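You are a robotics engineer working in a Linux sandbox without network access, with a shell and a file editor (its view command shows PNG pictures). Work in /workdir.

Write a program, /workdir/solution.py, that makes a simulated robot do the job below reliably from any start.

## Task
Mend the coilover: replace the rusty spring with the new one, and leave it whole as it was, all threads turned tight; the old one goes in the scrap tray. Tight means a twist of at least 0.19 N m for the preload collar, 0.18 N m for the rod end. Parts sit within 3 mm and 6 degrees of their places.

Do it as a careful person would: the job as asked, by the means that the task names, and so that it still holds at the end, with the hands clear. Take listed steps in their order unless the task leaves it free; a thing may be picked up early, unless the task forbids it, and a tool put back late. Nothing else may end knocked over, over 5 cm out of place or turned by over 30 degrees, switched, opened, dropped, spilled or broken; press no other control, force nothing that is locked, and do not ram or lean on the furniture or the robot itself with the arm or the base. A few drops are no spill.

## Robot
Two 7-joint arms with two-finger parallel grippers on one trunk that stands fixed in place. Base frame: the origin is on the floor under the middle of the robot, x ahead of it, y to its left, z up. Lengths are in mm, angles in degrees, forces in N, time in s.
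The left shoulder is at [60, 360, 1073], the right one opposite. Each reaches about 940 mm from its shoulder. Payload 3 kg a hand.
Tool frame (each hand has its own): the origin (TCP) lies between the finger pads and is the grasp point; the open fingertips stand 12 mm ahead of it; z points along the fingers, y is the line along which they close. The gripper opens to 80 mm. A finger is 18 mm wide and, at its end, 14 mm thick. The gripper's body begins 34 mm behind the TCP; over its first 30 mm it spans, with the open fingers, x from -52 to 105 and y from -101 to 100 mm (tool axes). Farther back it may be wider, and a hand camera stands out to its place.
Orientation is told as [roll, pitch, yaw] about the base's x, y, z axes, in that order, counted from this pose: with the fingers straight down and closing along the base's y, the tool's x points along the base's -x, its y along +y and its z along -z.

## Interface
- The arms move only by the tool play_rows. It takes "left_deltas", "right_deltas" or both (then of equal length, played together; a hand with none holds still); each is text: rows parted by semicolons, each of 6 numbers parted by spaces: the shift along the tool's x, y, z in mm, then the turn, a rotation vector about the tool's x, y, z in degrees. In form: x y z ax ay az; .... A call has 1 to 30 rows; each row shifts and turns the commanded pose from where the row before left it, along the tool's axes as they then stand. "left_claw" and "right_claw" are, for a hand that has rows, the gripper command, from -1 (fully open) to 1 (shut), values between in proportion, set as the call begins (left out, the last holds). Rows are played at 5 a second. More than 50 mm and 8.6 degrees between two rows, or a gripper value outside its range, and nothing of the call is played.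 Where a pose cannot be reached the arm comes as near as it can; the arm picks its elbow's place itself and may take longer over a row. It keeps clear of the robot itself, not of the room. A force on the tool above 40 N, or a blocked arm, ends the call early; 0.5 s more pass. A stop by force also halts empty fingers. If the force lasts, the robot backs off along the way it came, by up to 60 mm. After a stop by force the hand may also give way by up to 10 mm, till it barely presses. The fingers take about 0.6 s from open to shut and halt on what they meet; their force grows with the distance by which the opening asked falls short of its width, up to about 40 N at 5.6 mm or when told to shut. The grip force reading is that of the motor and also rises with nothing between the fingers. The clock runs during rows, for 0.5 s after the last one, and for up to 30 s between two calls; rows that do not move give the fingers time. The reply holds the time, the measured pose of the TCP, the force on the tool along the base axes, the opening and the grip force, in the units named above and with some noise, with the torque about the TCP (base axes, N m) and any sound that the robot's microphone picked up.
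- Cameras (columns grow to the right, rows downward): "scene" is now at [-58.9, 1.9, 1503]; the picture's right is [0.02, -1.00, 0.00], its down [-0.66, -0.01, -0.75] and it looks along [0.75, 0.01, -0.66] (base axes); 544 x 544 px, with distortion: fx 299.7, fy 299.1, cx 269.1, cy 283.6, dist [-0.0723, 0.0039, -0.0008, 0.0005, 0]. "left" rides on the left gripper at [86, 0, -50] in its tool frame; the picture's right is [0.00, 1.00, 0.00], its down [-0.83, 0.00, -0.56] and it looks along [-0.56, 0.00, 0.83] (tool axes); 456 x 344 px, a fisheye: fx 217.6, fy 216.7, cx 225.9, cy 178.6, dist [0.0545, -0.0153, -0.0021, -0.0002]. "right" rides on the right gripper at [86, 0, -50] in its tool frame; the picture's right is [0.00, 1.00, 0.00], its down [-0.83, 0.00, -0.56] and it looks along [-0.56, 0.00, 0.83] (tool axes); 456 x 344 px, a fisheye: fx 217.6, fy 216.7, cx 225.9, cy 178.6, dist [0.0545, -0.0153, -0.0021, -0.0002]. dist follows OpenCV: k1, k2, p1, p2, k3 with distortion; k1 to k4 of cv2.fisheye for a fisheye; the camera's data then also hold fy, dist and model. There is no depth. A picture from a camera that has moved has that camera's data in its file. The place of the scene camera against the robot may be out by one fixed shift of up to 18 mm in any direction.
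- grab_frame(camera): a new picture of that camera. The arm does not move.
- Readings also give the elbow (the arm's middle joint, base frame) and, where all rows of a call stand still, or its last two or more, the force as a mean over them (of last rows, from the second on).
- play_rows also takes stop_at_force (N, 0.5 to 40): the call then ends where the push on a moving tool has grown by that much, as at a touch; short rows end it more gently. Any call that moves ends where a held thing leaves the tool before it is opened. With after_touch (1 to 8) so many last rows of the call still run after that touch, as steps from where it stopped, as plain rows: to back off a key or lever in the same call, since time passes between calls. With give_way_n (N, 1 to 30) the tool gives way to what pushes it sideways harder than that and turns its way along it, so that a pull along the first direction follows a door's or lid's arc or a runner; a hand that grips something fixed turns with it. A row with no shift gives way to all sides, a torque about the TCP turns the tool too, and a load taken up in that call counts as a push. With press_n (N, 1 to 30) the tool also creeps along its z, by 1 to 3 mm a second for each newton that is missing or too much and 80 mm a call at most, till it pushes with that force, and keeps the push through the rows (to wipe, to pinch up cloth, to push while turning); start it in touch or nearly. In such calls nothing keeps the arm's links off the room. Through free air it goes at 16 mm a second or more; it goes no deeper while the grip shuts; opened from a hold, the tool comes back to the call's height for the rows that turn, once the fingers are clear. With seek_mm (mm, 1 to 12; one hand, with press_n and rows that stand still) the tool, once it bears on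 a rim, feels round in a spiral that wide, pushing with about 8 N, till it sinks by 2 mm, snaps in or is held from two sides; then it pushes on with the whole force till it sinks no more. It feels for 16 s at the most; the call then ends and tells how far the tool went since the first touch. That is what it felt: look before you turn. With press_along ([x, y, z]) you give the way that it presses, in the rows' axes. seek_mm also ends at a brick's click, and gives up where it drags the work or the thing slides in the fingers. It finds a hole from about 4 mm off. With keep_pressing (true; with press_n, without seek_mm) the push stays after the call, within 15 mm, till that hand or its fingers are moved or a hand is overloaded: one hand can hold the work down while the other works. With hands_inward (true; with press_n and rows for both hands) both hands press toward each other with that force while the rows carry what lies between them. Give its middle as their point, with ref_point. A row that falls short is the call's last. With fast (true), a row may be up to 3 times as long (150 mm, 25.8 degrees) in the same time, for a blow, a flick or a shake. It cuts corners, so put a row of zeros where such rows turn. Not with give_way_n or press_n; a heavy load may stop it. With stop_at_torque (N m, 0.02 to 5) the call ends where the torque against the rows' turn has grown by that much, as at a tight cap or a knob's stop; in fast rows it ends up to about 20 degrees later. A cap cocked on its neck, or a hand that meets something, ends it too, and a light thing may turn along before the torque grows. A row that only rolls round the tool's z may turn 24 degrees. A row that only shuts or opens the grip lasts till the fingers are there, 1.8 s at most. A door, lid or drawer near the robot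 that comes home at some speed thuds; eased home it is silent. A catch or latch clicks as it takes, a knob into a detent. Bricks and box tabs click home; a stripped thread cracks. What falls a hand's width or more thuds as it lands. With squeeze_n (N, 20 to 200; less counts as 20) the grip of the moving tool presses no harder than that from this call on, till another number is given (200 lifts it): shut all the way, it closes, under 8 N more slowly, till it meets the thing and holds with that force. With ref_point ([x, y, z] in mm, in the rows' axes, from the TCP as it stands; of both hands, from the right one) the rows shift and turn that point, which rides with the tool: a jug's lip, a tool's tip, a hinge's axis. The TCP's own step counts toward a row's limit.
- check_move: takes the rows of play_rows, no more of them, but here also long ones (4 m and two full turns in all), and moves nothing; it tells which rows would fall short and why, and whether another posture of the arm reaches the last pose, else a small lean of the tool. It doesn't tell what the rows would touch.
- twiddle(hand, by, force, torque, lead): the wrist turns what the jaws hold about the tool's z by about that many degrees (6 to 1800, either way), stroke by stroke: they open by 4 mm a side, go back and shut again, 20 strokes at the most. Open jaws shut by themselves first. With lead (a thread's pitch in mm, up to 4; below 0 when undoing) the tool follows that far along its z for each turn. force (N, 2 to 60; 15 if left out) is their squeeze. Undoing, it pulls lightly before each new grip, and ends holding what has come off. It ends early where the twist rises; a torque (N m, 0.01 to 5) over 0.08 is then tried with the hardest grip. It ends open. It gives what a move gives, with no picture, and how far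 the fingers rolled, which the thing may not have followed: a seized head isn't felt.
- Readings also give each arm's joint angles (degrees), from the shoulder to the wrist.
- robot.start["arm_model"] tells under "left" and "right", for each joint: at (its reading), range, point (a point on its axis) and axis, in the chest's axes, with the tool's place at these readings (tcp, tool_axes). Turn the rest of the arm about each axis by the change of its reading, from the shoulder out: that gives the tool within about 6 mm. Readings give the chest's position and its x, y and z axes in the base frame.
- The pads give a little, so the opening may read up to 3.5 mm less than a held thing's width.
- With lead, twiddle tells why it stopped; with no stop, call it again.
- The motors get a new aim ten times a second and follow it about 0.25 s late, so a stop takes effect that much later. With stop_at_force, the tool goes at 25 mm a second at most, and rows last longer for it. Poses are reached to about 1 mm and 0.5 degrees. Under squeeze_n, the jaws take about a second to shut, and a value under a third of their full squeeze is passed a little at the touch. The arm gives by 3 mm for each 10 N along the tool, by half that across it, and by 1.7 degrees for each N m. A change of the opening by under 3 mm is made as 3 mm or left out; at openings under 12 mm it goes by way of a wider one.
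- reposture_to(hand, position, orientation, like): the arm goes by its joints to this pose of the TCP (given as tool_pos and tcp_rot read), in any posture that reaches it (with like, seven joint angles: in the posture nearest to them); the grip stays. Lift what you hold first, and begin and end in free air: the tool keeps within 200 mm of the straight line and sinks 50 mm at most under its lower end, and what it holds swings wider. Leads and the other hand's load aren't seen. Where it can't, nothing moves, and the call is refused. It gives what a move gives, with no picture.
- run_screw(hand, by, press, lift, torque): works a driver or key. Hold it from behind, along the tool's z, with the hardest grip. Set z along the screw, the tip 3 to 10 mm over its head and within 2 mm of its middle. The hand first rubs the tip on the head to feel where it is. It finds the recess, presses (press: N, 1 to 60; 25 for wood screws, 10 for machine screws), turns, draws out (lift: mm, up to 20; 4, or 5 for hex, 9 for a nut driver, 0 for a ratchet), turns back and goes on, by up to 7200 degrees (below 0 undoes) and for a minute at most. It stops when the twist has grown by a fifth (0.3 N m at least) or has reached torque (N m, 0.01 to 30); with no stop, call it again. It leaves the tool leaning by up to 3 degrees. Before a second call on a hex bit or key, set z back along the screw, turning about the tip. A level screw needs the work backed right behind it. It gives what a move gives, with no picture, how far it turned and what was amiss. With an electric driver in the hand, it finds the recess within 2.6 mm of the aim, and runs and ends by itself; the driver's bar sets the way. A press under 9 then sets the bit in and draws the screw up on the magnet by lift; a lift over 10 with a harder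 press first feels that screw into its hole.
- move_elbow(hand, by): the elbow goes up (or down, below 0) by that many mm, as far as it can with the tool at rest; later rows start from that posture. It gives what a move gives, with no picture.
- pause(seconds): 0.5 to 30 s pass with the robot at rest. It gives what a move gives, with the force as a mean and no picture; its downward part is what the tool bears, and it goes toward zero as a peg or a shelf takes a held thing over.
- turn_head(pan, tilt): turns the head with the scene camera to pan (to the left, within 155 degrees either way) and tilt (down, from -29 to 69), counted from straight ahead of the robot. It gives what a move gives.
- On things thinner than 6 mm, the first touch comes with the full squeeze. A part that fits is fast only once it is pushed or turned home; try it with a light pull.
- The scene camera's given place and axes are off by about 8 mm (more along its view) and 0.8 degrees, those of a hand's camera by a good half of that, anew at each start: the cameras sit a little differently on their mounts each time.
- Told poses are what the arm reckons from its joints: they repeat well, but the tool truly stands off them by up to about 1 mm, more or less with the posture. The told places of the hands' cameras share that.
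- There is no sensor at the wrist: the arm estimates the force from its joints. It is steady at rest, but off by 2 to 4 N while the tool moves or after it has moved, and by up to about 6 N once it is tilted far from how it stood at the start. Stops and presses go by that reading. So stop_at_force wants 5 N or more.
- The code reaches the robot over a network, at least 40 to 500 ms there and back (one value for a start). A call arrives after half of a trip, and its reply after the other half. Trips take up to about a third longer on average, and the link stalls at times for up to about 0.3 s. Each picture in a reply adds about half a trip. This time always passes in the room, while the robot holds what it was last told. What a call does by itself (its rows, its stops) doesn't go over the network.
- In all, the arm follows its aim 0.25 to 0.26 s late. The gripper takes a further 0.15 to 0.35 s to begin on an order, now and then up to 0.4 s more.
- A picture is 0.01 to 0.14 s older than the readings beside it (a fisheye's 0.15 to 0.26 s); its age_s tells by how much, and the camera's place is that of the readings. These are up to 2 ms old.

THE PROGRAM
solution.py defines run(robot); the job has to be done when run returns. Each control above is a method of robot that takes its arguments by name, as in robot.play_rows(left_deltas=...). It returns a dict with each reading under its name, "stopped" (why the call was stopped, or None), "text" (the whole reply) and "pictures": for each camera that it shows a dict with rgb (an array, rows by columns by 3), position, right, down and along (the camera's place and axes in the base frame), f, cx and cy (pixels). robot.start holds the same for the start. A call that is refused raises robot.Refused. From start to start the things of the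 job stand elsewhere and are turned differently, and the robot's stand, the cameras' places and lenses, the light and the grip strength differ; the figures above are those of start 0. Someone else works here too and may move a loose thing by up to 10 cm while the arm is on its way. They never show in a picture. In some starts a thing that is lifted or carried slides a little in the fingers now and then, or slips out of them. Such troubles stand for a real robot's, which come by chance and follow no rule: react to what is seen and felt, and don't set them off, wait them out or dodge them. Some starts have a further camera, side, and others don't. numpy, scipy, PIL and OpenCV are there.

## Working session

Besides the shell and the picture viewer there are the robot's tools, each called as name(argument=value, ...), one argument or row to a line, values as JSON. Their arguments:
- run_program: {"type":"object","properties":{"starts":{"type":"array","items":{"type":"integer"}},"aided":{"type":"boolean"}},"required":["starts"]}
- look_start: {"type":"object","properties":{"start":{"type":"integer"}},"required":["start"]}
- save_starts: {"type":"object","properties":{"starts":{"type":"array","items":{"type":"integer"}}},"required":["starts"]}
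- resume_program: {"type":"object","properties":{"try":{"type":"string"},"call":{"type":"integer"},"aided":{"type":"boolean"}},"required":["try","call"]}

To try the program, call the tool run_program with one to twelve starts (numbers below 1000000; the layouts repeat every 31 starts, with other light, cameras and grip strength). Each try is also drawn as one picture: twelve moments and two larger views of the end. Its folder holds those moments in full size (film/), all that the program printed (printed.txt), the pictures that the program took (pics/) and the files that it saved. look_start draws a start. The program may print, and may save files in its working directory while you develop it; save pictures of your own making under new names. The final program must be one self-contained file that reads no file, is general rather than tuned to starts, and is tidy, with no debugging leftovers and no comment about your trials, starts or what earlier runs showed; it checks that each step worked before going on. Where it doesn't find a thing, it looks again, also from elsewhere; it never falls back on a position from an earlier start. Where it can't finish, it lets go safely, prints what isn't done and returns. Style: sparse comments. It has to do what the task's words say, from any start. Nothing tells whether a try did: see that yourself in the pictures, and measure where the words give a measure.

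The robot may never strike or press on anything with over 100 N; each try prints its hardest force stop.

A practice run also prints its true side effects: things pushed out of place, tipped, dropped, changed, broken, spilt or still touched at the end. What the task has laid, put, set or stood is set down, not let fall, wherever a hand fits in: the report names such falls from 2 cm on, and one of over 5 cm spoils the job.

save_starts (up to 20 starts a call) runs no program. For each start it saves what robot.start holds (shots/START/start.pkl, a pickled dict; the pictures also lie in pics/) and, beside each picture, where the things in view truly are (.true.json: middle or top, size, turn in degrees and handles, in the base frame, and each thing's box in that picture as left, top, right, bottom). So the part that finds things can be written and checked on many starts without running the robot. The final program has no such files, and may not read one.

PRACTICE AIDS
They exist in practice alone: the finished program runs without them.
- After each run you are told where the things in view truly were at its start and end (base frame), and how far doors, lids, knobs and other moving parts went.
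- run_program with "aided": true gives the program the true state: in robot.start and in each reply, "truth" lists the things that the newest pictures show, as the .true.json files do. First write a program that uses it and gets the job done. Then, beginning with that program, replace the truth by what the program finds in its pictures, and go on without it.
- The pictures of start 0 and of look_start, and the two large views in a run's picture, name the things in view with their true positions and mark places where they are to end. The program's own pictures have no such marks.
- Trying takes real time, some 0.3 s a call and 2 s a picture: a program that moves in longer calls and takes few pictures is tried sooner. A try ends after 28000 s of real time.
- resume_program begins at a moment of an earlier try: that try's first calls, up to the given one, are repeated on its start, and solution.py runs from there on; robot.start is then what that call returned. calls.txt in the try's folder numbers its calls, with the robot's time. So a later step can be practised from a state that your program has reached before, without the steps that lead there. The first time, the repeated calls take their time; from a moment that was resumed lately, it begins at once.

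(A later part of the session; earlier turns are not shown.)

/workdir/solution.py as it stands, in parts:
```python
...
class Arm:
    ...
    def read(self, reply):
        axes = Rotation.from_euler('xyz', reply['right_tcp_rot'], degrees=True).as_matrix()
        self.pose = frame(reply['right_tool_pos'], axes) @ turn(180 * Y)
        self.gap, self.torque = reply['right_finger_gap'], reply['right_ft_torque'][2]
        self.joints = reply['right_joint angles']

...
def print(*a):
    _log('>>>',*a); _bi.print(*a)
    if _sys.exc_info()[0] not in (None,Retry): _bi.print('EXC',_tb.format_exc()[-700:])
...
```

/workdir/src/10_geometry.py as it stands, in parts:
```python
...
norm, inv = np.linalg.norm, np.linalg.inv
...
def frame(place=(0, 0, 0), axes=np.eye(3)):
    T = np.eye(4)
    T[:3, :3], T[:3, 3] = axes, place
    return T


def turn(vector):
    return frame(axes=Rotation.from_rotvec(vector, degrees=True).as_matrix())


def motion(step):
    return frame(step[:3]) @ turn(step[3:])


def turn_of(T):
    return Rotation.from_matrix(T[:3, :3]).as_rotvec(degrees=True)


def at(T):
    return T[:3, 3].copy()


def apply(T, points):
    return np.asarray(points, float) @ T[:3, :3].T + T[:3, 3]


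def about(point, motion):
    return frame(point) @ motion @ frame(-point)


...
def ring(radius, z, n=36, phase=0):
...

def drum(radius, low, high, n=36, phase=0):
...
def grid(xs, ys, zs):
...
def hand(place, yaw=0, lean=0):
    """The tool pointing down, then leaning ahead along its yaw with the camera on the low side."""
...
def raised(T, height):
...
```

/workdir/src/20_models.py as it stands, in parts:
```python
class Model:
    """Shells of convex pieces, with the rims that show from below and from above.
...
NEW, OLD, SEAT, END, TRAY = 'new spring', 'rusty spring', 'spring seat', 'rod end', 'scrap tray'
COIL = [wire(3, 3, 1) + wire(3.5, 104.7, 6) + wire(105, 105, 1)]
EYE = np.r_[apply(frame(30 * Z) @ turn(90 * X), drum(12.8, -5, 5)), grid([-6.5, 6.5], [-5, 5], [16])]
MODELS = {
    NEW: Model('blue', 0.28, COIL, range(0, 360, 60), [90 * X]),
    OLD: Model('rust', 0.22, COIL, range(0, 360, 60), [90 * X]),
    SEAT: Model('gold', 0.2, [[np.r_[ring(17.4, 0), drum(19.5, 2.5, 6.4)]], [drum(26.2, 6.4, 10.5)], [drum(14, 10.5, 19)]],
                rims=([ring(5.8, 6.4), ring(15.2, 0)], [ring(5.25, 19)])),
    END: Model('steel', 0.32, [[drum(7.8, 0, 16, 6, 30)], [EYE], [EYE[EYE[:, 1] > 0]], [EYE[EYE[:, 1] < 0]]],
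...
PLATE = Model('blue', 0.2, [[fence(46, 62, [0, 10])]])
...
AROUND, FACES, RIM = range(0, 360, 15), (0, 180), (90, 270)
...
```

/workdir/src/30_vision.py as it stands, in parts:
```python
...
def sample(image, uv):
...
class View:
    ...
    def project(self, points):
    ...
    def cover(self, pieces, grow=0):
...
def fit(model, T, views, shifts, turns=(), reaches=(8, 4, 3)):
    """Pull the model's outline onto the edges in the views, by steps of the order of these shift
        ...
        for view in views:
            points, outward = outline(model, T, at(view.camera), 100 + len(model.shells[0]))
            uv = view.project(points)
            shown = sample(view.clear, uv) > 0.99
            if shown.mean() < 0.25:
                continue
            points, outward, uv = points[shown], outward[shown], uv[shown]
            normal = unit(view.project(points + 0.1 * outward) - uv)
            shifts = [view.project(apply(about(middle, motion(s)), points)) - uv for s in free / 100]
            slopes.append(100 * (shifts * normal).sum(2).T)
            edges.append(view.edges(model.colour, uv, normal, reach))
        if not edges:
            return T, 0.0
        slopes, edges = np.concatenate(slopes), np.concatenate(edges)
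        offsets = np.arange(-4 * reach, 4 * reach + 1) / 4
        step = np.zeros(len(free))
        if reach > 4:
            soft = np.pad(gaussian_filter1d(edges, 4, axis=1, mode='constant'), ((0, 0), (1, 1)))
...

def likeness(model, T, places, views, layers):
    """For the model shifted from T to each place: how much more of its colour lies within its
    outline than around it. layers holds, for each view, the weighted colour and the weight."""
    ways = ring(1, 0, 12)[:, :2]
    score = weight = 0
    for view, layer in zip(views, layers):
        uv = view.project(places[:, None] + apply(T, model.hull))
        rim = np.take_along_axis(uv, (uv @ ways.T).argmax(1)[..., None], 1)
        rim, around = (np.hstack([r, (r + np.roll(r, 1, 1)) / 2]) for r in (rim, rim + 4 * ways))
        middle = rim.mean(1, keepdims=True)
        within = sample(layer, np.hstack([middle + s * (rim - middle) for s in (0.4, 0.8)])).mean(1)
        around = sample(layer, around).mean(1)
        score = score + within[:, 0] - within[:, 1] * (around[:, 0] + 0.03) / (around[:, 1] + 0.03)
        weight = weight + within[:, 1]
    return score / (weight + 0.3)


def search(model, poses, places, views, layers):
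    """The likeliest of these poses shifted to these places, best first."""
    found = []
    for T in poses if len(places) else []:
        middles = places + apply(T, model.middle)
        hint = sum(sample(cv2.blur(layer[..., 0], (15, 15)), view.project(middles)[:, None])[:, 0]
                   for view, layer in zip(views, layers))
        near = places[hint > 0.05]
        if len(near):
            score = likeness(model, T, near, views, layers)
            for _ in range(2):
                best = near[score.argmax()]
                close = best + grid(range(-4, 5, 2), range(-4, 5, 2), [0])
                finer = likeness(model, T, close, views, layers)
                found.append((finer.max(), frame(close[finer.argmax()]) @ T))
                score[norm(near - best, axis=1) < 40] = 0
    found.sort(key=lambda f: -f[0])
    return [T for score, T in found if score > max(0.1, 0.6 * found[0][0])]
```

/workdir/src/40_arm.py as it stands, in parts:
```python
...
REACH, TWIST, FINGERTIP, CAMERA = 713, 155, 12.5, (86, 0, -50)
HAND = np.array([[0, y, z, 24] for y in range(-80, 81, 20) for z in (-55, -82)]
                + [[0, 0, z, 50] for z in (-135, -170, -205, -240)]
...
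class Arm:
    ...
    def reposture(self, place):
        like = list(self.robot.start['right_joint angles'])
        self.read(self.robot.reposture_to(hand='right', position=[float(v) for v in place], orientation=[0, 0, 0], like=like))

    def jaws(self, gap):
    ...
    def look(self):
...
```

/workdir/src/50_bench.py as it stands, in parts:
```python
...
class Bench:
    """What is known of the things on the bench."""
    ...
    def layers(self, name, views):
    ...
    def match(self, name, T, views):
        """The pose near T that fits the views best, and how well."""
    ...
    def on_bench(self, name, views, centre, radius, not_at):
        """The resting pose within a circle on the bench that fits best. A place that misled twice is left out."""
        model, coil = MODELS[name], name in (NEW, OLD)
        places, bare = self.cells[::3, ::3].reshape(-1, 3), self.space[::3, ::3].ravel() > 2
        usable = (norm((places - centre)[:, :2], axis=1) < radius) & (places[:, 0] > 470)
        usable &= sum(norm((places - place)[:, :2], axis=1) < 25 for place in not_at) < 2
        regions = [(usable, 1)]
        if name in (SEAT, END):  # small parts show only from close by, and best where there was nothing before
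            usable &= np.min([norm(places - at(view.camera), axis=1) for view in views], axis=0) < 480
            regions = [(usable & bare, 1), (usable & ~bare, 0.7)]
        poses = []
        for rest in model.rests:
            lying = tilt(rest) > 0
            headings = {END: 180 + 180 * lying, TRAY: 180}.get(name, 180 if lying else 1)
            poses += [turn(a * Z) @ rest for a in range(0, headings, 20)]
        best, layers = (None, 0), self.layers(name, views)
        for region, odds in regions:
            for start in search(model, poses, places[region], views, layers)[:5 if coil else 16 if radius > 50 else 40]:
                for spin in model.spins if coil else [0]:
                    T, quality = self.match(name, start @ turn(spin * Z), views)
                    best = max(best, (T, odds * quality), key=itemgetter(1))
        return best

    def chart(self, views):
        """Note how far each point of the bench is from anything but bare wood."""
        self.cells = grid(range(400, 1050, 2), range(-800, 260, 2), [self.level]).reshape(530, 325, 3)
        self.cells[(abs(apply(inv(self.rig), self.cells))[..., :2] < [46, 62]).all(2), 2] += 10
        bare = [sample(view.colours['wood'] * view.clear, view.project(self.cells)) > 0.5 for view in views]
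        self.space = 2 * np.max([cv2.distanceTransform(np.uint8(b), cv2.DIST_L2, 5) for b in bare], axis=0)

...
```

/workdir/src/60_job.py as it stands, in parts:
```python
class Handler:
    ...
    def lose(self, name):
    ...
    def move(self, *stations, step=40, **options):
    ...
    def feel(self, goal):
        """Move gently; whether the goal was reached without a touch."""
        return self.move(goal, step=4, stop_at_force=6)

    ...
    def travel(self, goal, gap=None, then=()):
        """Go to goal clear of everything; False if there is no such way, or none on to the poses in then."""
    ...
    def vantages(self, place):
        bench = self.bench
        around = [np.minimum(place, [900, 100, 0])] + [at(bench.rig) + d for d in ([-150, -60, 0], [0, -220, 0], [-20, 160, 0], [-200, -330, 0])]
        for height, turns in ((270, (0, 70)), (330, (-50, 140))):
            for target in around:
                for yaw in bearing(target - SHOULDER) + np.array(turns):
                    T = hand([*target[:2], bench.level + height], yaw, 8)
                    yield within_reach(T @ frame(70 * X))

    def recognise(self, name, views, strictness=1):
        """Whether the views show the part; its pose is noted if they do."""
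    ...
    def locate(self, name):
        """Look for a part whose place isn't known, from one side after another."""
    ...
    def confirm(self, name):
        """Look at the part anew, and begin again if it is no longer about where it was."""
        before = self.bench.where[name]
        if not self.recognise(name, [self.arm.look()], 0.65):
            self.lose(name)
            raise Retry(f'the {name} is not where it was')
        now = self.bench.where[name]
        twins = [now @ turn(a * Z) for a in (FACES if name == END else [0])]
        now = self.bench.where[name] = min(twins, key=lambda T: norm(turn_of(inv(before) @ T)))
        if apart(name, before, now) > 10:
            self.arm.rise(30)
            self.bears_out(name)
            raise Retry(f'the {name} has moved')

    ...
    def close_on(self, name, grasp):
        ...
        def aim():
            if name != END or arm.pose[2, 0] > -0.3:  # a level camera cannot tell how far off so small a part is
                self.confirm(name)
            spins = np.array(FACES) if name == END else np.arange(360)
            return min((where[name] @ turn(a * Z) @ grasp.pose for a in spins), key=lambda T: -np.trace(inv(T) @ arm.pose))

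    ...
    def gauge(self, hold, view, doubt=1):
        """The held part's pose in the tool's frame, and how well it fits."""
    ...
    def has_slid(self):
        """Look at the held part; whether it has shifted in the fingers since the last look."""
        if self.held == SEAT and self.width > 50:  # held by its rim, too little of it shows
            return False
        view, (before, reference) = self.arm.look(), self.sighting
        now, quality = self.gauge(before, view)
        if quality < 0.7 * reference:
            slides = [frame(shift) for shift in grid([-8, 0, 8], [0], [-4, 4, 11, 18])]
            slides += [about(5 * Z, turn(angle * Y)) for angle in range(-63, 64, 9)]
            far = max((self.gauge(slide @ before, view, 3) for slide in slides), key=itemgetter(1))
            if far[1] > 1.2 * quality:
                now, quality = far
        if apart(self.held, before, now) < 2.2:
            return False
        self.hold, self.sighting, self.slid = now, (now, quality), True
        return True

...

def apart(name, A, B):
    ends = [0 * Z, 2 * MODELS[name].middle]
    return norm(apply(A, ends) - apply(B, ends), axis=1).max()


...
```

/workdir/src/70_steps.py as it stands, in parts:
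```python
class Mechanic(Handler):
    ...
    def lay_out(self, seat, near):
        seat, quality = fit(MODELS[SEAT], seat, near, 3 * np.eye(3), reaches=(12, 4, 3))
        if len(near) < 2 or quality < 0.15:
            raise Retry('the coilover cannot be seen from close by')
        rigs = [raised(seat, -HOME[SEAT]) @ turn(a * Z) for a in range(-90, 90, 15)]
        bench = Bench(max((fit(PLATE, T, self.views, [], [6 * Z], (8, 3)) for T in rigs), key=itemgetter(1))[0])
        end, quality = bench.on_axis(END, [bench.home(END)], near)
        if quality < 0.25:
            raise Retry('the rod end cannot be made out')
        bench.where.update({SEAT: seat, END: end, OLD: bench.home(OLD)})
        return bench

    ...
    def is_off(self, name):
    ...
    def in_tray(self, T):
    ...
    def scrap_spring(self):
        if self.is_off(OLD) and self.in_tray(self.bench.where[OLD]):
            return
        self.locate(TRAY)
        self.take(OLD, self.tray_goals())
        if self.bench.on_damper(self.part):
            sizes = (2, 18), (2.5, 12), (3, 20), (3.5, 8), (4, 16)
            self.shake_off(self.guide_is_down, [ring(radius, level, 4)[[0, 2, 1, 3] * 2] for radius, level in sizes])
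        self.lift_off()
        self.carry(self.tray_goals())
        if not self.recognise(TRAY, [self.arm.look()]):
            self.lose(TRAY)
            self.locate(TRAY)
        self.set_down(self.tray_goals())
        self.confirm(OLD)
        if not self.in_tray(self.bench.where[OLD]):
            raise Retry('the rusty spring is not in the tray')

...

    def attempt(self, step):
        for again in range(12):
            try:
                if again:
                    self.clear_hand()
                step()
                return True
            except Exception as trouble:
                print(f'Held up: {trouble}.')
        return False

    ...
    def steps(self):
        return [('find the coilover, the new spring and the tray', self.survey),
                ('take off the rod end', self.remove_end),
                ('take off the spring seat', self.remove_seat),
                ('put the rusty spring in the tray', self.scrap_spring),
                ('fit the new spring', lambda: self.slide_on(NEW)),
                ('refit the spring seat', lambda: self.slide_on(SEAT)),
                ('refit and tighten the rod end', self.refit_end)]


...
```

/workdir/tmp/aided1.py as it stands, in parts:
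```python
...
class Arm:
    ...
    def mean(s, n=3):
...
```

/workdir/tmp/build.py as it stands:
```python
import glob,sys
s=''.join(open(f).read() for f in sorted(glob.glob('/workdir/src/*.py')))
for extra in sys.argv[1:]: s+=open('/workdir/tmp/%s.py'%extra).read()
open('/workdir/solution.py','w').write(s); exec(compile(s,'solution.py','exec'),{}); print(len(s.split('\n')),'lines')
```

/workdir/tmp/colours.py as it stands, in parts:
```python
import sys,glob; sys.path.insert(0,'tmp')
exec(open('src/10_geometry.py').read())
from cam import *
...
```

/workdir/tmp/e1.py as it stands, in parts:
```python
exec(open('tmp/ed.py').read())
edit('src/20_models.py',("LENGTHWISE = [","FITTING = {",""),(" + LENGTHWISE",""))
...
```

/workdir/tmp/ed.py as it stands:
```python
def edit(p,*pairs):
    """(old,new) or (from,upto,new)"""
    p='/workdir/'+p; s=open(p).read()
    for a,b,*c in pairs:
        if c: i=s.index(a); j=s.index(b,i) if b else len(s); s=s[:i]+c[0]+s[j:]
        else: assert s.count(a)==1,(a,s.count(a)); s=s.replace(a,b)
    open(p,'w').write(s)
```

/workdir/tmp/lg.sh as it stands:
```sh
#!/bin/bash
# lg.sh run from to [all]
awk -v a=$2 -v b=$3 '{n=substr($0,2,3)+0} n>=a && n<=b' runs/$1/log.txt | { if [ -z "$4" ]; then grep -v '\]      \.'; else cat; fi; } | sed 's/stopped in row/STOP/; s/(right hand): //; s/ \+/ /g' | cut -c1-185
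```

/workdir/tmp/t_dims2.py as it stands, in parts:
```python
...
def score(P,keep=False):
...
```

```bash
cd /workdir && python3 tmp/build.py && awk 'length>120{print FILENAME": "FNR": "$0}' src/*.py; python3 -m pyflakes solution.py 2>&1 | head; python3 - <<'E'
import re,ast,collections
s=open('/workdir/solution.py').read(); c=collections.Counter(re.findall(r'[A-Za-z_]\w*',s)); t=ast.parse(s)
print([n.name for n in ast.walk(t) if isinstance(n,(ast.FunctionDef,ast.ClassDef)) and c[n.name]<2])
print([n.id for n in ast.walk(t) if isinstance(n,ast.Name) and isinstance(n.ctx,ast.Store) and c[n.id]<2])
print([n.attr for n in ast.walk(t) if isinstance(n,ast.Attribute) and isinstance(n.ctx,ast.Store) and c[n.attr]<2])
E
```

```text
1390 lines
src/20_models.py: 35:     SEAT: Model('gold', 0.2, [[np.r_[ring(17.4, 0), drum(19.5, 2.5, 6.4)]], [drum(26.2, 6.4, 10.5)], [drum(14, 10.5, 19)]],
src/40_arm.py: 115:         self.read(self.robot.reposture_to(hand='right', position=[float(v) for v in place], orientation=[0, 0, 0], like=like))
src/50_bench.py: 10:     streaks = [[np.log(sample(view.smooth, view.project(top)).mean(2) + 1).std(0).mean() for top in tops] for view in views]
src/50_bench.py: 66:         T, _ = max((fit(model, T, views, [0.7 * X, 0.7 * Y, 2 * Z], [15 * Z], (8, 3)) for T in starts), key=itemgetter(1))
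src/60_job.py: 86:         around = [np.minimum(place, [900, 100, 0])] + [at(bench.rig) + d for d in ([-150, -60, 0], [0, -220, 0], [-20, 160, 0], [-200, -330, 0])]
src/60_job.py: 201:             return min((where[name] @ turn(a * Z) @ grasp.pose for a in spins), key=lambda T: -np.trace(inv(T) @ arm.pose))
src/60_job.py: 315:         tips = [frame(norm(lean) / 5 * Z) @ turn(lean) @ hand(FINGERTIP * Z, yaw) for lean in leans for yaw in AROUND[::2]]
src/60_job.py: 321:             behind = [frame(foot + (((points - foot) @ way).min() - gap) * way) @ tip for gap in (13, 24) for tip in tips]
src/70_steps.py: 37:         for y, yaw, lean in ((-420, 75, 20), (-250, 10, 0), (-60, -55, 20), (-560, 0, 10), (60, 40, 10), (-300, 10, 30)):
src/70_steps.py: 186:         coil, seat = (before.cover([apply(before.tool @ self.hold, points)]) for points in (drum(26, -2, 6), MODELS[SEAT].points))
python3.13: No module named pyflakes
['run']
[]
[]
```

```bash
cd /workdir && python3 - <<'E'
exec(open('tmp/ed.py').read())
edit('src/20_models.py',
("""    SEAT: Model('gold', 0.2, [[np.r_[ring(17.4, 0), drum(19.5, 2.5, 6.4)]], [drum(26.2, 6.4, 10.5)], [drum(14, 10.5, 19)]],
                rims=([ring(5.8, 6.4), ring(15.2, 0)], [ring(5.25, 19)])),
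""","""    SEAT: Model('gold', 0.2, [[SPIGOT], [FLANGE], [BOSS]], rims=([ring(5.8, 6.4), ring(15.2, 0)], [ring(5.25, 19)])),
"""),
("EYE = np.r_[","SPIGOT, FLANGE, BOSS = np.r_[ring(17.4, 0), drum(19.5, 2.5, 6.4)], drum(26.2, 6.4, 10.5), drum(14, 10.5, 19)\nEYE = np.r_["),
("""    The origin is the middle of the foot and z points up.\"\"\"""","""    The origin is the middle of the foot and z points up. proof is the least fit that counts as seen.\"\"\""""))
edit('src/40_arm.py',
("""        like = list(self.robot.start['right_joint angles'])
        self.read(self.robot.reposture_to(hand='right', position=[float(v) for v in place], orientation=[0, 0, 0], like=like))
""","""        self.read(self.robot.reposture_to(hand='right', position=[float(v) for v in place], orientation=[0, 0, 0],
                                          like=list(self.robot.start['right_joint angles'])))
"""),
("HAND = np.array(","# Balls (x, y, z, radius) around the hand and around one finger, in the tool's frame.\nHAND = np.array("))
edit('src/50_bench.py',
("""    streaks = [[np.log(sample(view.smooth, view.project(top)).mean(2) + 1).std(0).mean() for top in tops] for view in views]
    return T @ model.flip if max(map(min, streaks)) > 0.08 else T
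""","""    streaks = [min(np.log(sample(view.smooth, view.project(top)).mean(2) + 1).std(0).mean() for top in tops)
               for view in views]
    return T @ model.flip if max(streaks) > 0.08 else T
"""),
("""        T, _ = max((fit(model, T, views, [0.7 * X, 0.7 * Y, 2 * Z], [15 * Z], (8, 3)) for T in starts), key=itemgetter(1))
""","""        T, _ = best(fit(model, T, views, [0.7 * X, 0.7 * Y, 2 * Z], [15 * Z], (8, 3)) for T in starts)
"""),
("        best, layers = (None, 0)","    def chart(",'''        fits, layers = [(None, 0)], self.layers(name, views)
        count = 5 if coil else 16 if radius > 50 else 40
        for region, odds in regions:
            for start in search(model, poses, places[region], views, layers)[:count]:
                for spin in model.spins if coil else [0]:
                    T, quality = self.match(name, start @ turn(spin * Z), views)
                    fits.append((T, odds * quality))
        return best(fits)

'''))
edit('src/30_vision.py',
("def likeness(","def best(fits):\n    return max(fits, key=itemgetter(1))\n\n\ndef likeness("),
("""                best = near[score.argmax()]
                close = best + grid(""","""                peak = near[score.argmax()]
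                close = peak + grid("""),
("norm(near - best, axis=1)","norm(near - peak, axis=1)"),
("""            shifts = [view.project(apply(about(middle, motion(s)), points)) - uv for s in free / 100]
            slopes.append(100 * (shifts * normal).sum(2).T)""","""            drifts = [view.project(apply(about(middle, motion(s)), points)) - uv for s in free / 100]
            slopes.append(100 * (drifts * normal).sum(2).T)"""))
s=open('src/60_job.py').read(); i=s.index('def apart('); helpers=s[i:].rstrip('\n')+'\n\n\n'; open('src/60_job.py','w').write(helpers+s[:i])
edit('src/60_job.py',
("        around = [np.minimum(place, [900, 100, 0])] + [at(bench.rig) + d for d in ([-150, -60, 0], [0, -220, 0], [-20, 160, 0], [-200, -330, 0])]\n",
 "        around = at(bench.rig) + [[-150, -60, 0], [0, -220, 0], [-20, 160, 0], [-200, -330, 0]]\n"),
("            for target in around:","            for target in [np.minimum(place, [900, 100, 0]), *around]:"),
("""            return min((where[name] @ turn(a * Z) @ grasp.pose for a in spins), key=lambda T: -np.trace(inv(T) @ arm.pose))
""","""            return least_turned(arm.pose, [where[name] @ turn(a * Z) @ grasp.pose for a in spins])
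"""),
("spins = np.array(FACES) if name == END else np.arange(360)","spins = FACES if name == END else range(360)"),
("min(twins, key=lambda T: norm(turn_of(inv(before) @ T)))","least_turned(before, twins)"),
("""        tips = [frame(norm(lean) / 5 * Z) @ turn(lean) @ hand(FINGERTIP * Z, yaw) for lean in leans for yaw in AROUND[::2]]
""","""        tips = [raised(turn(lean) @ hand(FINGERTIP * Z, yaw), norm(lean) / 5) for lean in leans for yaw in AROUND[::2]]
"""),
("""            behind = [frame(foot + (((points - foot) @ way).min() - gap) * way) @ tip for gap in (13, 24) for tip in tips]
""","""            heel = foot + ((points - foot) @ way).min() * way
            behind = [frame(heel - gap * way) @ tip for gap in (13, 24) for tip in tips]
"""),
("far = max((self.gauge(slide @ before, view, 3) for slide in slides), key=itemgetter(1))","far = best(self.gauge(slide @ before, view, 3) for slide in slides)"))
edit('src/10_geometry.py',("def at(T):","def least_turned(start, poses):\n    return min(poses, key=lambda T: norm(turn_of(inv(start) @ T)))\n\n\ndef at(T):"))
edit('src/70_steps.py',
("""        for y, yaw, lean in ((-420, 75, 20), (-250, 10, 0), (-60, -55, 20), (-560, 0, 10), (60, 40, 10), (-300, 10, 30)):
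""","""        lookouts = (-420, 75, 20), (-250, 10, 0), (-60, -55, 20), (-560, 0, 10), (60, 40, 10), (-300, 10, 30)
        for y, yaw, lean in lookouts:
"""),
("bench = Bench(max((fit(PLATE, T, self.views, [], [6 * Z], (8, 3)) for T in rigs), key=itemgetter(1))[0])","bench = Bench(best(fit(PLATE, T, self.views, [], [6 * Z], (8, 3)) for T in rigs)[0])"),
("""        coil, seat = (before.cover([apply(before.tool @ self.hold, points)]) for points in (drum(26, -2, 6), MODELS[SEAT].points))
""","""        T = before.tool @ self.hold
        coil, seat = (before.cover([apply(T, points)]) for points in (drum(26, -2, 6), MODELS[SEAT].points))
"""),
("    def attempt(self, step):",'''    def check_tray(self):
        """Both the tray and the rusty spring are loose, so see that the one is still in the other."""
        self.locate(TRAY)
        if any(self.travel(T, 80) for T in self.vantages(at(self.bench.where[TRAY]))):
            view = self.arm.look()
            for name in (TRAY, OLD):
                if name in self.bench.where and not self.recognise(name, [view], 0.65):
                    self.lose(name)
        self.scrap_spring()

    def attempt(self, step):'''),
("""        if self.is_off(OLD) and self.in_tray(self.bench.where[OLD]):
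            return
        self.locate(TRAY)
""","""        self.locate(TRAY)
        if self.is_off(OLD) and self.in_tray(self.bench.where[OLD]):
            return
"""),
("self.refit_end)]","self.refit_end),\n                ('see that the rusty spring is still in the tray', self.check_tray)]"))
E
awk 'length>120{print FILENAME": "FNR": "$0}' src/*.py; grep -n "best" src/*.py | grep -v '"""' | cut -c1-120; python3 tmp/build.py dev
```

```text
src/30_vision.py:199:def best(fits):
src/50_bench.py:67:        T, _ = best(fit(model, T, views, [0.7 * X, 0.7 * Y, 2 * Z], [15 * Z], (8, 3)) for T in starts
src/50_bench.py:77:        if name in (SEAT, END):  # small parts show only from close by, and best where there was noth
src/50_bench.py:92:        return best(fits)
src/60_job.py:256:            far = best(self.gauge(slide @ before, view, 3) for slide in slides)
src/70_steps.py:70:        bench = Bench(best(fit(PLATE, T, self.views, [], [6 * Z], (8, 3)) for T in rigs)[0])
1501 lines
```

run_program(
  starts=[72,73,74,75,76,77],
  aided=true,
)

```text
start 72: the program ran to its end; ended at 524 s after 316 calls; force stops 0; side effects: none; picture: runs/042_start72/film.png
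truly, at the start (base frame, mm): damper middle [808.0, -130.0, 850.0], turned -90.0 degrees; bump stop middle [808.0, -130.0, 893.0], turned -90.0 degrees; spring middle [827.0, -311.0, 793.0], turned -68.0 degrees; top spring seat middle [808.0, -130.0, 929.0], turned -90.0 degrees; preload collar middle [808.0, -130.0, 810.0], turned -90.0 degrees; rod end middle [808.0, -130.0, 960.0], turned -90.0 degrees; rusty spring middle [808.0, -130.0, 872.0], turned -90.0 degrees; scrap top [822.0, 85.0, 744.0], turned -90.0 degrees
truly, at the end (base frame, mm): damper middle [808.0, -130.0, 850.0], turned -93.0 degrees; spring guide middle [807.0, -130.0, 822.0], turned -90.0 degrees; bump stop middle [808.0, -130.0, 894.0], turned -88.0 degrees; spring middle [808.0, -130.0, 872.0], turned -59.0 degrees; top spring seat middle [808.0, -130.0, 929.0], turned -54.0 degrees; preload collar middle [808.0, -130.0, 810.0], turned -93.0 degrees; rod end middle [808.0, -130.0, 960.0], turned 89.0 degrees; rusty spring middle [817.0, 61.0, 797.0], turned -71.0 degrees; scrap top [822.0, 85.0, 744.0], turned -90.0 degrees
The coilover is mended.

start 73: the program ran to its end; ended at 516 s after 320 calls; force stops 1, the hardest at 40 N; side effects: none; picture: runs/042_start73/film.png
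truly, at the start (base frame, mm): damper middle [808.0, -130.0, 850.0], turned -90.0 degrees; spring guide middle [808.0, -130.0, 822.0], turned -89.0 degrees; bump stop middle [808.0, -130.0, 893.0], turned -90.0 degrees; spring middle [840.0, -295.0, 793.0], turned 46.0 degrees; top spring seat middle [808.0, -130.0, 929.0], turned -90.0 degrees; preload collar middle [808.0, -130.0, 810.0], turned -90.0 degrees; rod end middle [808.0, -130.0, 960.0], turned -90.0 degrees; rusty spring middle [808.0, -130.0, 872.0], turned -90.0 degrees; scrap top [822.0, 85.0, 744.0], turned -90.0 degrees
truly, at the end (base frame, mm): damper middle [808.0, -130.0, 850.0], turned -93.0 degrees; spring guide middle [808.0, -130.0, 822.0], turned -93.0 degrees; bump stop middle [808.0, -130.0, 894.0], turned -89.0 degrees; spring middle [808.0, -130.0, 872.0], turned 88.0 degrees; top spring seat middle [808.0, -130.0, 929.0], turned -71.0 degrees; preload collar middle [808.0, -130.0, 810.0], turned -93.0 degrees; rod end middle [808.0, -130.0, 960.0], turned 88.0 degrees; rusty spring middle [810.0, 66.0, 797.0], turned -71.0 degrees; scrap top [822.0, 85.0, 744.0], turned -90.0 degrees
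Held up: the fingers do not get down to the new spring.
The coilover is mended.

start 74: the program ran to its end; ended at 471 s after 309 calls; force stops 0; side effects: none; picture: runs/042_start74/film.png
truly, at the start (base frame, mm): damper middle [808.0, -130.0, 850.0], turned -90.0 degrees; spring guide middle [808.0, -130.0, 822.0], turned -89.0 degrees; bump stop middle [808.0, -130.0, 893.0], turned -90.0 degrees; spring middle [698.0, -188.0, 793.0], turned 50.0 degrees; top spring seat middle [808.0, -130.0, 929.0], turned -90.0 degrees; preload collar middle [808.0, -130.0, 810.0], turned -90.0 degrees; rod end middle [808.0, -130.0, 960.0], turned -90.0 degrees; rusty spring middle [808.0, -130.0, 872.0], turned -90.0 degrees; scrap top [822.0, 85.0, 744.0], turned -90.0 degrees
truly, at the end (base frame, mm): damper middle [808.0, -130.0, 850.0], turned -93.0 degrees; spring guide middle [809.0, -130.0, 822.0], turned -93.0 degrees; bump stop middle [808.0, -130.0, 894.0], turned -92.0 degrees; spring middle [809.0, -129.0, 872.0], turned 48.0 degrees; top spring seat middle [808.0, -130.0, 929.0], turned -28.0 degrees; preload collar middle [808.0, -130.0, 810.0], turned -93.0 degrees; rod end middle [808.0, -130.0, 960.0], turned 88.0 degrees; rusty spring middle [811.0, 63.0, 797.0], turned -79.0 degrees; scrap top [822.0, 85.0, 744.0], turned -90.0 degrees
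The coilover is mended.

start 75: the program ran to its end; ended at 584 s after 312 calls; force stops 0; side effects: none; picture: runs/042_start75/film.png
truly, at the start (base frame, mm): damper middle [808.0, -130.0, 850.0], turned -90.0 degrees; spring guide middle [808.0, -130.0, 822.0], turned -89.0 degrees; bump stop middle [808.0, -130.0, 893.0], turned -90.0 degrees; spring middle [717.0, -265.0, 793.0], turned -101.0 degrees; top spring seat middle [808.0, -130.0, 929.0], turned -90.0 degrees; preload collar middle [808.0, -130.0, 810.0], turned -90.0 degrees; rod end middle [808.0, -130.0, 960.0], turned -90.0 degrees; rusty spring middle [808.0, -130.0, 872.0], turned -90.0 degrees; scrap top [822.0, 85.0, 744.0], turned -90.0 degrees
truly, at the end (base frame, mm): damper middle [808.0, -130.0, 850.0], turned -93.0 degrees; spring guide middle [808.0, -130.0, 822.0], turned -93.0 degrees; bump stop middle [808.0, -130.0, 894.0], turned -90.0 degrees; spring middle [809.0, -130.0, 872.0], turned -94.0 degrees; top spring seat middle [808.0, -130.0, 929.0], turned -73.0 degrees; preload collar middle [808.0, -130.0, 810.0], turned -93.0 degrees; rod end middle [808.0, -130.0, 960.0], turned 88.0 degrees; rusty spring middle [812.0, 63.0, 797.0], turned -77.0 degrees; scrap top [822.0, 85.0, 744.0], turned -90.0 degrees
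The coilover is mended.

start 76: the program ran to its end; ended at 469 s after 319 calls; force stops 0; side effects: none; picture: runs/042_start76/film.png
truly, at the start (base frame, mm): damper middle [808.0, -180.0, 850.0], turned -90.0 degrees; bump stop middle [808.0, -180.0, 893.0], turned -90.0 degrees; spring middle [815.0, -340.0, 793.0], turned -133.0 degrees; top spring seat middle [808.0, -180.0, 929.0], turned -90.0 degrees; preload collar middle [808.0, -180.0, 810.0], turned -90.0 degrees; rod end middle [808.0, -180.0, 960.0], turned -90.0 degrees; rusty spring middle [808.0, -180.0, 872.0], turned -90.0 degrees; scrap top [822.0, 35.0, 744.0], turned -90.0 degrees
truly, at the end (base frame, mm): damper middle [808.0, -180.0, 850.0], turned -93.0 degrees; spring guide middle [807.0, -181.0, 822.0], turned -94.0 degrees; bump stop middle [808.0, -180.0, 894.0], turned -92.0 degrees; spring middle [808.0, -181.0, 872.0], turned -126.0 degrees; top spring seat middle [808.0, -181.0, 929.0], turned -78.0 degrees; preload collar middle [808.0, -180.0, 810.0], turned -93.0 degrees; rod end middle [808.0, -180.0, 960.0], turned 87.0 degrees; rusty spring middle [813.0, 14.0, 797.0], turned -166.0 degrees; scrap top [822.0, 35.0, 744.0], turned -90.0 degrees
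Held up: the spring seat has moved.
The coilover is mended.

start 77: the program ran to its end; ended at 773 s after 405 calls; force stops 0; side effects: none; picture: runs/042_start77/film.png
truly, at the start (base frame, mm): damper middle [808.0, -230.0, 850.0], turned -90.0 degrees; spring guide middle [808.0, -230.0, 822.0], turned -89.0 degrees; bump stop middle [808.0, -230.0, 893.0], turned -90.0 degrees; spring middle [962.0, -377.0, 793.0], turned -28.0 degrees; top spring seat middle [808.0, -230.0, 929.0], turned -90.0 degrees; preload collar middle [808.0, -230.0, 810.0], turned -90.0 degrees; rod end middle [808.0, -230.0, 960.0], turned -90.0 degrees; rusty spring middle [808.0, -230.0, 872.0], turned -90.0 degrees; scrap top [822.0, -15.0, 744.0], turned -90.0 degrees
truly, at the end (base frame, mm): damper middle [808.0, -230.0, 850.0], turned -89.0 degrees; spring guide middle [808.0, -230.0, 822.0], turned -94.0 degrees; bump stop middle [808.0, -230.0, 894.0], turned -88.0 degrees; spring middle [1054.0, -377.0, 767.0], turned -82.0 degrees; top spring seat middle [630.0, -89.0, 749.0], turned -63.0 degrees; preload collar middle [808.0, -230.0, 810.0], turned -89.0 degrees; rod end middle [688.0, -400.0, 761.0], turned -180.0 degrees; rusty spring middle [812.0, -34.0, 797.0], turned -168.0 degrees; scrap top [822.0, -15.0, 744.0], turned -90.0 degrees
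Held up: the new spring slipped out of the fingers.
Held up: no grip on the new spring is within reach.
Held up: no grip on the new spring is within reach.
Held up: no grip on the new spring is within reach.
Held up: no grip on the new spring is within reach.
Held up: no grip on the new spring is within reach.
Held up: the new spring is nowhere to be seen.
Held up: no grip on the new spring is within reach.
Held up: no grip on the new spring is within reach.
Held up: no grip on the new spring is within reach.
Held up: no grip on the new spring is within reach.
Held up: no grip on the new spring is within reach.
Not done: fit the new spring; refit the spring seat; refit and tighten the rod end; see that the rusty spring is still in the tray.
```

```bash
cd /workdir; n=$(grep -m1 "slipped" runs/042_start77/log.txt | cut -c2-4); bash tmp/lg.sh 042_start77 $((n-14)) $((n+8)) all | cut -c1-165; echo; n=$(grep -m1 "Held up" runs/042_start73/log.txt | cut -c2-4); bash tmp/lg.sh 042_start73 $((n-9)) $((n+8)) all | cut -c1-165; grep -h -A2 check_tray runs/042_*/log.txt | grep match | sed 's/ \+/ /g' | cut -c1-120
```

```text
[148 229] look 032_confirm
[148 229] match rusty spring q 0.48 [812.7 -33.5 794.7] yaw 154 tilt 0 ERR [ 0.7 0.5 -2.3] (yaw -168 tilt 0)
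[148 229] =====STEP <lambda>
[150 235] . [957.9, -383.4, 878.7] [0.0, -56.9, 32.1] F [-0.7, 0.4, 2.1] Tz -0.17 gap 79.6 q [-29 84 56 51 -14 19 -57]
[150 235] close_on new spring grasp [-5.8 -3.3 98.8] lean 57 twist -9
[151 235] look 033_confirm
[151 235] match new spring q 0.44 [ 963.2 -376.8 793.3] yaw -9 tilt 0 ERR [1.2 0.2 0.3] (yaw -28 tilt 0)
[152 236] . [957.7, -380.3, 878.8] [-0.1, -56.9, 32.2] F [-0.4, -0.6, 2.2] Tz 0.0 gap 79.6 q [-29 84 56 51 -14 18 -57]
[153 239] . [957.7, -381.3, 841.1] [0.0, -56.9, 32.1] F [-1.7, -0.5, 1.3] Tz 0.04 gap 79.6 q [-26 89 57 45 -13 19 -61]
[154 239] look 034_confirm
[154 239] match new spring q 0.47 [ 962.2 -376.7 793.3] yaw -16 tilt 0 ERR [0.2 0.3 0.3] (yaw -28 tilt 0)
[155 240] . [956.3, -379.7, 841.0] [-0.1, -56.9, 32.2] F [-2.0, -0.6, 0.9] Tz -0.07 gap 79.6 q [-27 89 57 47 -13 18 -60]
[156 242] . [956.5, -380.2, 837.5] [-0.2, -57.6, 32.2] F [-2.4, -0.8, 1.2] Tz -0.01 gap 79.6 q [-27 90 58 46 -13 18 -62]
[157 243] . [956.5, -380.3, 837.6] [0.0, -57.6, 32.1] F [-2.2, -0.9, 1.4] Tz -0.04 gap 52.7 q [-27 90 58 46 -13 18 -62]
[158 243] look 035_close_on
[158 243] gauge q 0.45 [79.7 0.1 58.3] turn [2.5 0.9 1.4] [ 962.1 -376.4 793.1] yaw -19 tilt 0 ERR [ 0.1 0.6 -0.9] (yaw -28 tilt 0)
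[159 245] . [956.8, -380.2, 862.0] [-0.1, -57.6, 32.1] F [-2.4, -0.1, -0.6] Tz -0.24 gap 52.7 q [-28 86 57 50 -13 18 -59]
[161 248] . [957.5, -379.7, 1024.9] [0.0, -57.5, 31.9] F [-0.8, 2.2, 0.9] Tz -0.17 gap 6.5 q [-32 70 56 59 -14 23 -46] heard: thud STOP 11 the held thing left the to
[162 249] . [957.6, -379.8, 1025.2] [0.0, -57.5, 31.9] F [-0.7, 2.0, 1.0] Tz -0.21 gap 0.0 q [-32 69 56 58 -14 23 -46]
[162 249] >>> Held up: the new spring slipped out of the fingers.
[163 250] . [957.6, -379.8, 1025.2] [0.0, -57.5, 31.9] F [-0.8, 2.1, 1.1] Tz -0.21 gap 36.0 q [-32 69 56 58 -14 23 -46]
[164 251] . [957.6, -379.9, 1054.7] [0.0, -57.5, 31.9] F [-1.6, 0.0, 0.7] Tz -0.15 gap 36.0 q [-32 67 56 58 -14 25 -45]
[166 255] . [830.3, -374.6, 1000.2] [0.2, -7.9, -1.3] F [0.0, -0.3, 0.1] Tz 0.07 gap 79.9 q [-19 43 26 71 -20 62 9]
[167 255] look 036_locate
[169 258] . [837.2, -437.1, 998.9] [0.0, -7.7, 69.1] F [-1.5, -0.3, 0.3] Tz -0.09 gap 79.9 q [-27 55 39 54 -25 76 -67]
[170 258] look 037_locate
[170 258] on_bench new spring q 0.53 [1055.7 -376.5 765.2] yaw -82 tilt 90 ERR [ 1.7 0.5 -1.8] (yaw -82 tilt 90)
[170 258] free_spot [ 660. -550. 739.2]
[170 258] free_spot [ 660. -550. 739.2]
[170 258] >>> Held up: no grip on the new spring is within reach.

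[151 250] look 033_has_slid
[151 250] gauge q 0.40 [83. -2.5 61. ] turn [-0.8 0.1 -0.9] [810. 66.1 793.3] yaw -164 tilt 0 ERR [-1. 0.1 -4.7] (yaw -71 tilt 0)
[151 250] has_slid False hold [83. -2.3 61.2] [810. 66. 793.2] yaw -165 tilt 0 ERR [-1. -0. -4.8] (yaw -71 tilt 0)
[152 251] . [804.2, 68.7, 842.1] [1.7, -57.1, -19.8] F [-0.3, 1.5, 0.4] Tz 0.25 gap 80.1 q [ 40 68 -10 56 -66 40 105]
[153 253] . [804.2, 69.3, 881.7] [1.7, -57.1, -19.8] F [-0.7, 1.4, 1.9] Tz -0.22 gap 80.1 q [ 40 63 -9 59 -65 41 103]
[154 253] look 034_confirm
[154 253] match rusty spring q 0.47 [809.4 66.4 795.8] yaw -108 tilt 0 ERR [-0.6 0.4 -1.2] (yaw -71 tilt 0)
[154 253] =====STEP <lambda>
[156 258] . [839.6, -296.0, 872.0] [0.2, -35.0, 8.4] F [0.1, 1.8, 1.4] Tz -0.05 gap 80.1 q [-12 48 16 93 -35 8 20]
[156 258] close_on new spring grasp [ 0. 0. 93.] lean 35 twist -39
[157 258] look 035_confirm
[157 258] match new spring q 0.53 [ 840.3 -295.5 793.3] yaw 53 tilt 0 ERR [ 0.3 -0.5 0.3] (yaw 46 tilt 0)
[158 260] . [840.7, -296.1, 872.2] [-0.4, -34.8, 8.8] F [-3.6, 3.0, 0.0] Tz -0.16 gap 80.1 q [-12 48 16 92 -35 8 20]
[159 262] . [840.2, -295.0, 851.1] [0.2, -35.0, 8.5] F [-1.0, 0.2, 0.7] Tz -0.01 gap 80.1 q [-11 50 14 91 -35 6 21] STOP 7 the force on the tool changed by as much a
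[160 264] . [840.2, -295.2, 881.1] [0.2, -35.0, 8.4] F [-0.7, 0.1, 2.2] Tz -0.2 gap 80.1 q [-12 47 17 93 -34 8 19]
[160 264] >>> Held up: the fingers do not get down to the new spring.
[161 265] . [840.2, -295.2, 881.1] [0.2, -35.0, 8.5] F [-0.7, 0.1, 2.2] Tz -0.2 gap 80.1 q [-12 47 17 93 -34 8 19]
[162 267] . [839.6, -295.3, 911.5] [0.2, -35.0, 8.5] F [-0.4, 1.9, 1.1] Tz -0.08 gap 80.1 q [-14 44 19 94 -33 11 18]
[164 270] . [841.1, -295.8, 872.8] [0.0, -35.0, -22.2] F [-1.1, 1.6, 1.7] Tz -0.08 gap 80.1 q [ 13 46 -11 90 -34 16 60]
[164 270] close_on new spring grasp [ 0. 0. 93.] lean 35 twist -70
[165 270] look 036_confirm
[165 270] match new spring q 0.64 [ 840.1 -295.4 793.4] yaw 51 tilt 0 ERR [ 0.1 -0.4 0.4] (yaw 46 tilt 0)
[166 271] . [839.9, -295.3, 871.8] [0.0, -34.9, -22.7] F [-2.6, 1.1, 1.6] Tz 0.02 gap 80.1 q [ 13 46 -11 90 -34 16 61]
[167 274] . [840.2, -295.2, 835.6] [0.1, -35.4, -22.2] F [-0.1, 0.6, 1.9] Tz 0.04 gap 80.1 q [ 15 51 -13 88 -35 13 63]
[168 274] look 037_confirm
[168 274] match new spring q 0.55 [ 839.9 -295.3 793.5] yaw 44 tilt 0 ERR [-0.1 -0.3 0.5] (yaw 46 tilt 0)
[312 518] match scrap tray q 0.45 [827.4 85.8 758. ] yaw 0 tilt 0 ERR [ 5.4 0.8 -2. ] (yaw -90 tilt 0)
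[312 518] match rusty spring q 0.43 [814.8 62.5 795.1] yaw -94 tilt 0 ERR [-2.2 1.5 -1.9] (yaw -71 tilt 0)
[316 509] match scrap tray q 0.49 [823.3 84.2 758.9] yaw -0 tilt 0 ERR [ 1.3 -0.8 -1.1] (yaw -90 tilt 0)
[316 509] match rusty spring q 0.35 [811. 65.6 795.8] yaw -103 tilt 0 ERR [ 1. -0.4 -1.2] (yaw -71 tilt 0)
[305 465] match scrap tray q 0.47 [823. 83.9 757. ] yaw 180 tilt 0 ERR [ 1. -1.1 -3. ] (yaw -90 tilt 0)
[305 465] match rusty spring q 0.36 [811.6 62.4 794.1] yaw -115 tilt 0 ERR [ 0.6 -0.6 -2.9] (yaw -79 tilt 0)
[308 576] match scrap tray q 0.43 [822.8 85.8 757.3] yaw -180 tilt 0 ERR [ 0.8 0.8 -2.7] (yaw -90 tilt 0)
[308 576] match rusty spring q 0.43 [811.9 64.5 794.4] yaw -109 tilt 0 ERR [-0.1 1.5 -2.6] (yaw -77 tilt 0)
[315 463] match scrap tray q 0.45 [824.9 33.5 758.7] yaw -0 tilt 0 ERR [ 2.9 -1.5 -1.3] (yaw -90 tilt 0)
[315 463] match rusty spring q 0.34 [815.3 13.8 795.7] yaw 159 tilt 0 ERR [ 2.3 -0.2 -1.3] (yaw -166 tilt 0)
```

```bash
cd /workdir && n=$(grep -m1 "stops so far" runs/042_start73/log.txt | cut -c2-4); bash tmp/lg.sh 042_start73 $((n-5)) $((n+3)) all | cut -c1-175; grep -m1 "stops so far" runs/042_start73/log.txt | cut -c150-; grep -l "stops so far" runs/0[234]*/log.txt
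```

```text
[188 310] look 042_confirm
[188 310] match spring seat q 0.47 [ 690.8 -300.5 749.2] yaw 1 tilt 0 ERR [ 0.8 -0.5 0.2] (yaw -85 tilt 0)
[189 312] . [691.0, -300.4, 803.6] [-0.2, 0.4, 0.2] F [-0.9, 2.0, 1.0] Tz -0.07 gap 44.0 q [ -5 38 11 107 -12 37 13]
[190 315] . [690.7, -300.8, 766.5] [-0.3, 0.1, 0.6] F [0.0, 2.5, -0.4] Tz 0.02 gap 44.0 q [ -4 42 10 106 -13 33 13]
[191 315] look 043_confirm
[191 315] match spring seat q 0.52 [ 690.3 -300.4 749.2] yaw -1 tilt 0 ERR [ 0.3 -0.4 0.2] (yaw -85 tilt 0)
[192 317] . [690.3, -300.0, 766.7] [0.2, 0.0, 0.6] F [0.8, -0.5, 1.6] Tz 0.02 gap 44.0 q [ -5 42 10 106 -12 33 13]
[193 318] . [690.3, -301.1, 762.6] [0.2, 0.0, 0.1] F [0.4, 1.1, 1.7] Tz -0.05 gap 44.0 q [ -6 43 11 106 -14 32 14] stops so far: 1, the hardest at 40 N STOP 3 the force on the
[194 319] . [690.2, -301.4, 763.7] [0.2, -0.1, 0.1] F [-0.5, 1.9, -1.1] Tz -0.15 gap 44.0 q [ -6 43 11 106 -14 32 14] stops so far: 1, the hardest at 40 N
[195 321] . [690.2, -301.4, 763.6] [0.2, 0.0, 0.1] F [-0.8, 2.1, -0.9] Tz -0.16 gap 26.9 q [ -6 43 11 106 -14 32 14] stops so far: 1, the hardest at 40 N
[196 321] look 044_close_on
[196 321] gauge q 0.55 [-0.3 -0.1 23.3] turn [ 0. -0.1 0. ] [ 690.5 -301.5 749.8] yaw -1 tilt 0 ERR [ 0.5 -0.5 -0.2] (yaw -85 tilt 0)
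rdest at 40 N stopped in row 3 (right hand): the force on the tool passed its limit at 40 N (the readings are from after the
runs/034_start1/log.txt
runs/035_start1/log.txt
runs/036_start1/log.txt
runs/041_start71/log.txt
runs/042_start73/log.txt
```

```bash
cd /workdir && n=$(grep -m1 "stops so far" runs/034_start1/log.txt | cut -c2-4); bash tmp/lg.sh 034_start1 $((n-3)) $((n+1)) all | cut -c1-175; tail -3 runs/034_start1/log.txt | grep -o "stops so far.*N"; python3 - <<'E'
exec(open('/workdir/tmp/ed.py').read())
edit('src/60_job.py',("        return self.move(goal, step=4, stop_at_force=6)","        step = np.clip(norm(at(goal) - at(self.arm.pose)) / 12, 1.2, 4)\n        return self.move(goal, step=step, stop_at_force=6)"))
E
python3 tmp/build.py dev
```

```text
[ 99 192] . [775.8, -36.8, 956.4] [0.0, 0.0, 24.2] F [-0.2, -0.9, 0.4] Tz 0.09 gap 79.9 q [ 17 55 15 51 -13 75 4]
[100 192] look 014_watch_out
[100 192] match new spring q 0.49 [ 676.9 -203.8 792.5] yaw -178 tilt 0 ERR [ 0.9 -0.8 -0.5] (yaw -172 tilt 0)
[101 194] . [780.4, -36.5, 899.6] [-3.8, -1.2, 23.9] F [-0.5, 1.3, 1.2] Tz -0.02 gap 79.9 q [ 18 58 12 54 -16 68 7] stops so far: 1, the hardest at 46 N STOP 4 the force on th
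[101 194] >>> Held up: the arm was stopped on its way.
[102 195] . [780.1, -35.7, 900.5] [-3.3, -1.3, 23.9] F [-0.9, 0.5, 1.3] Tz -0.01 gap 79.9 q [ 18 58 13 54 -15 68 7] stops so far: 1, the hardest at 46 N
stops so far: 5, the hardest at 58 N
1502 lines
```

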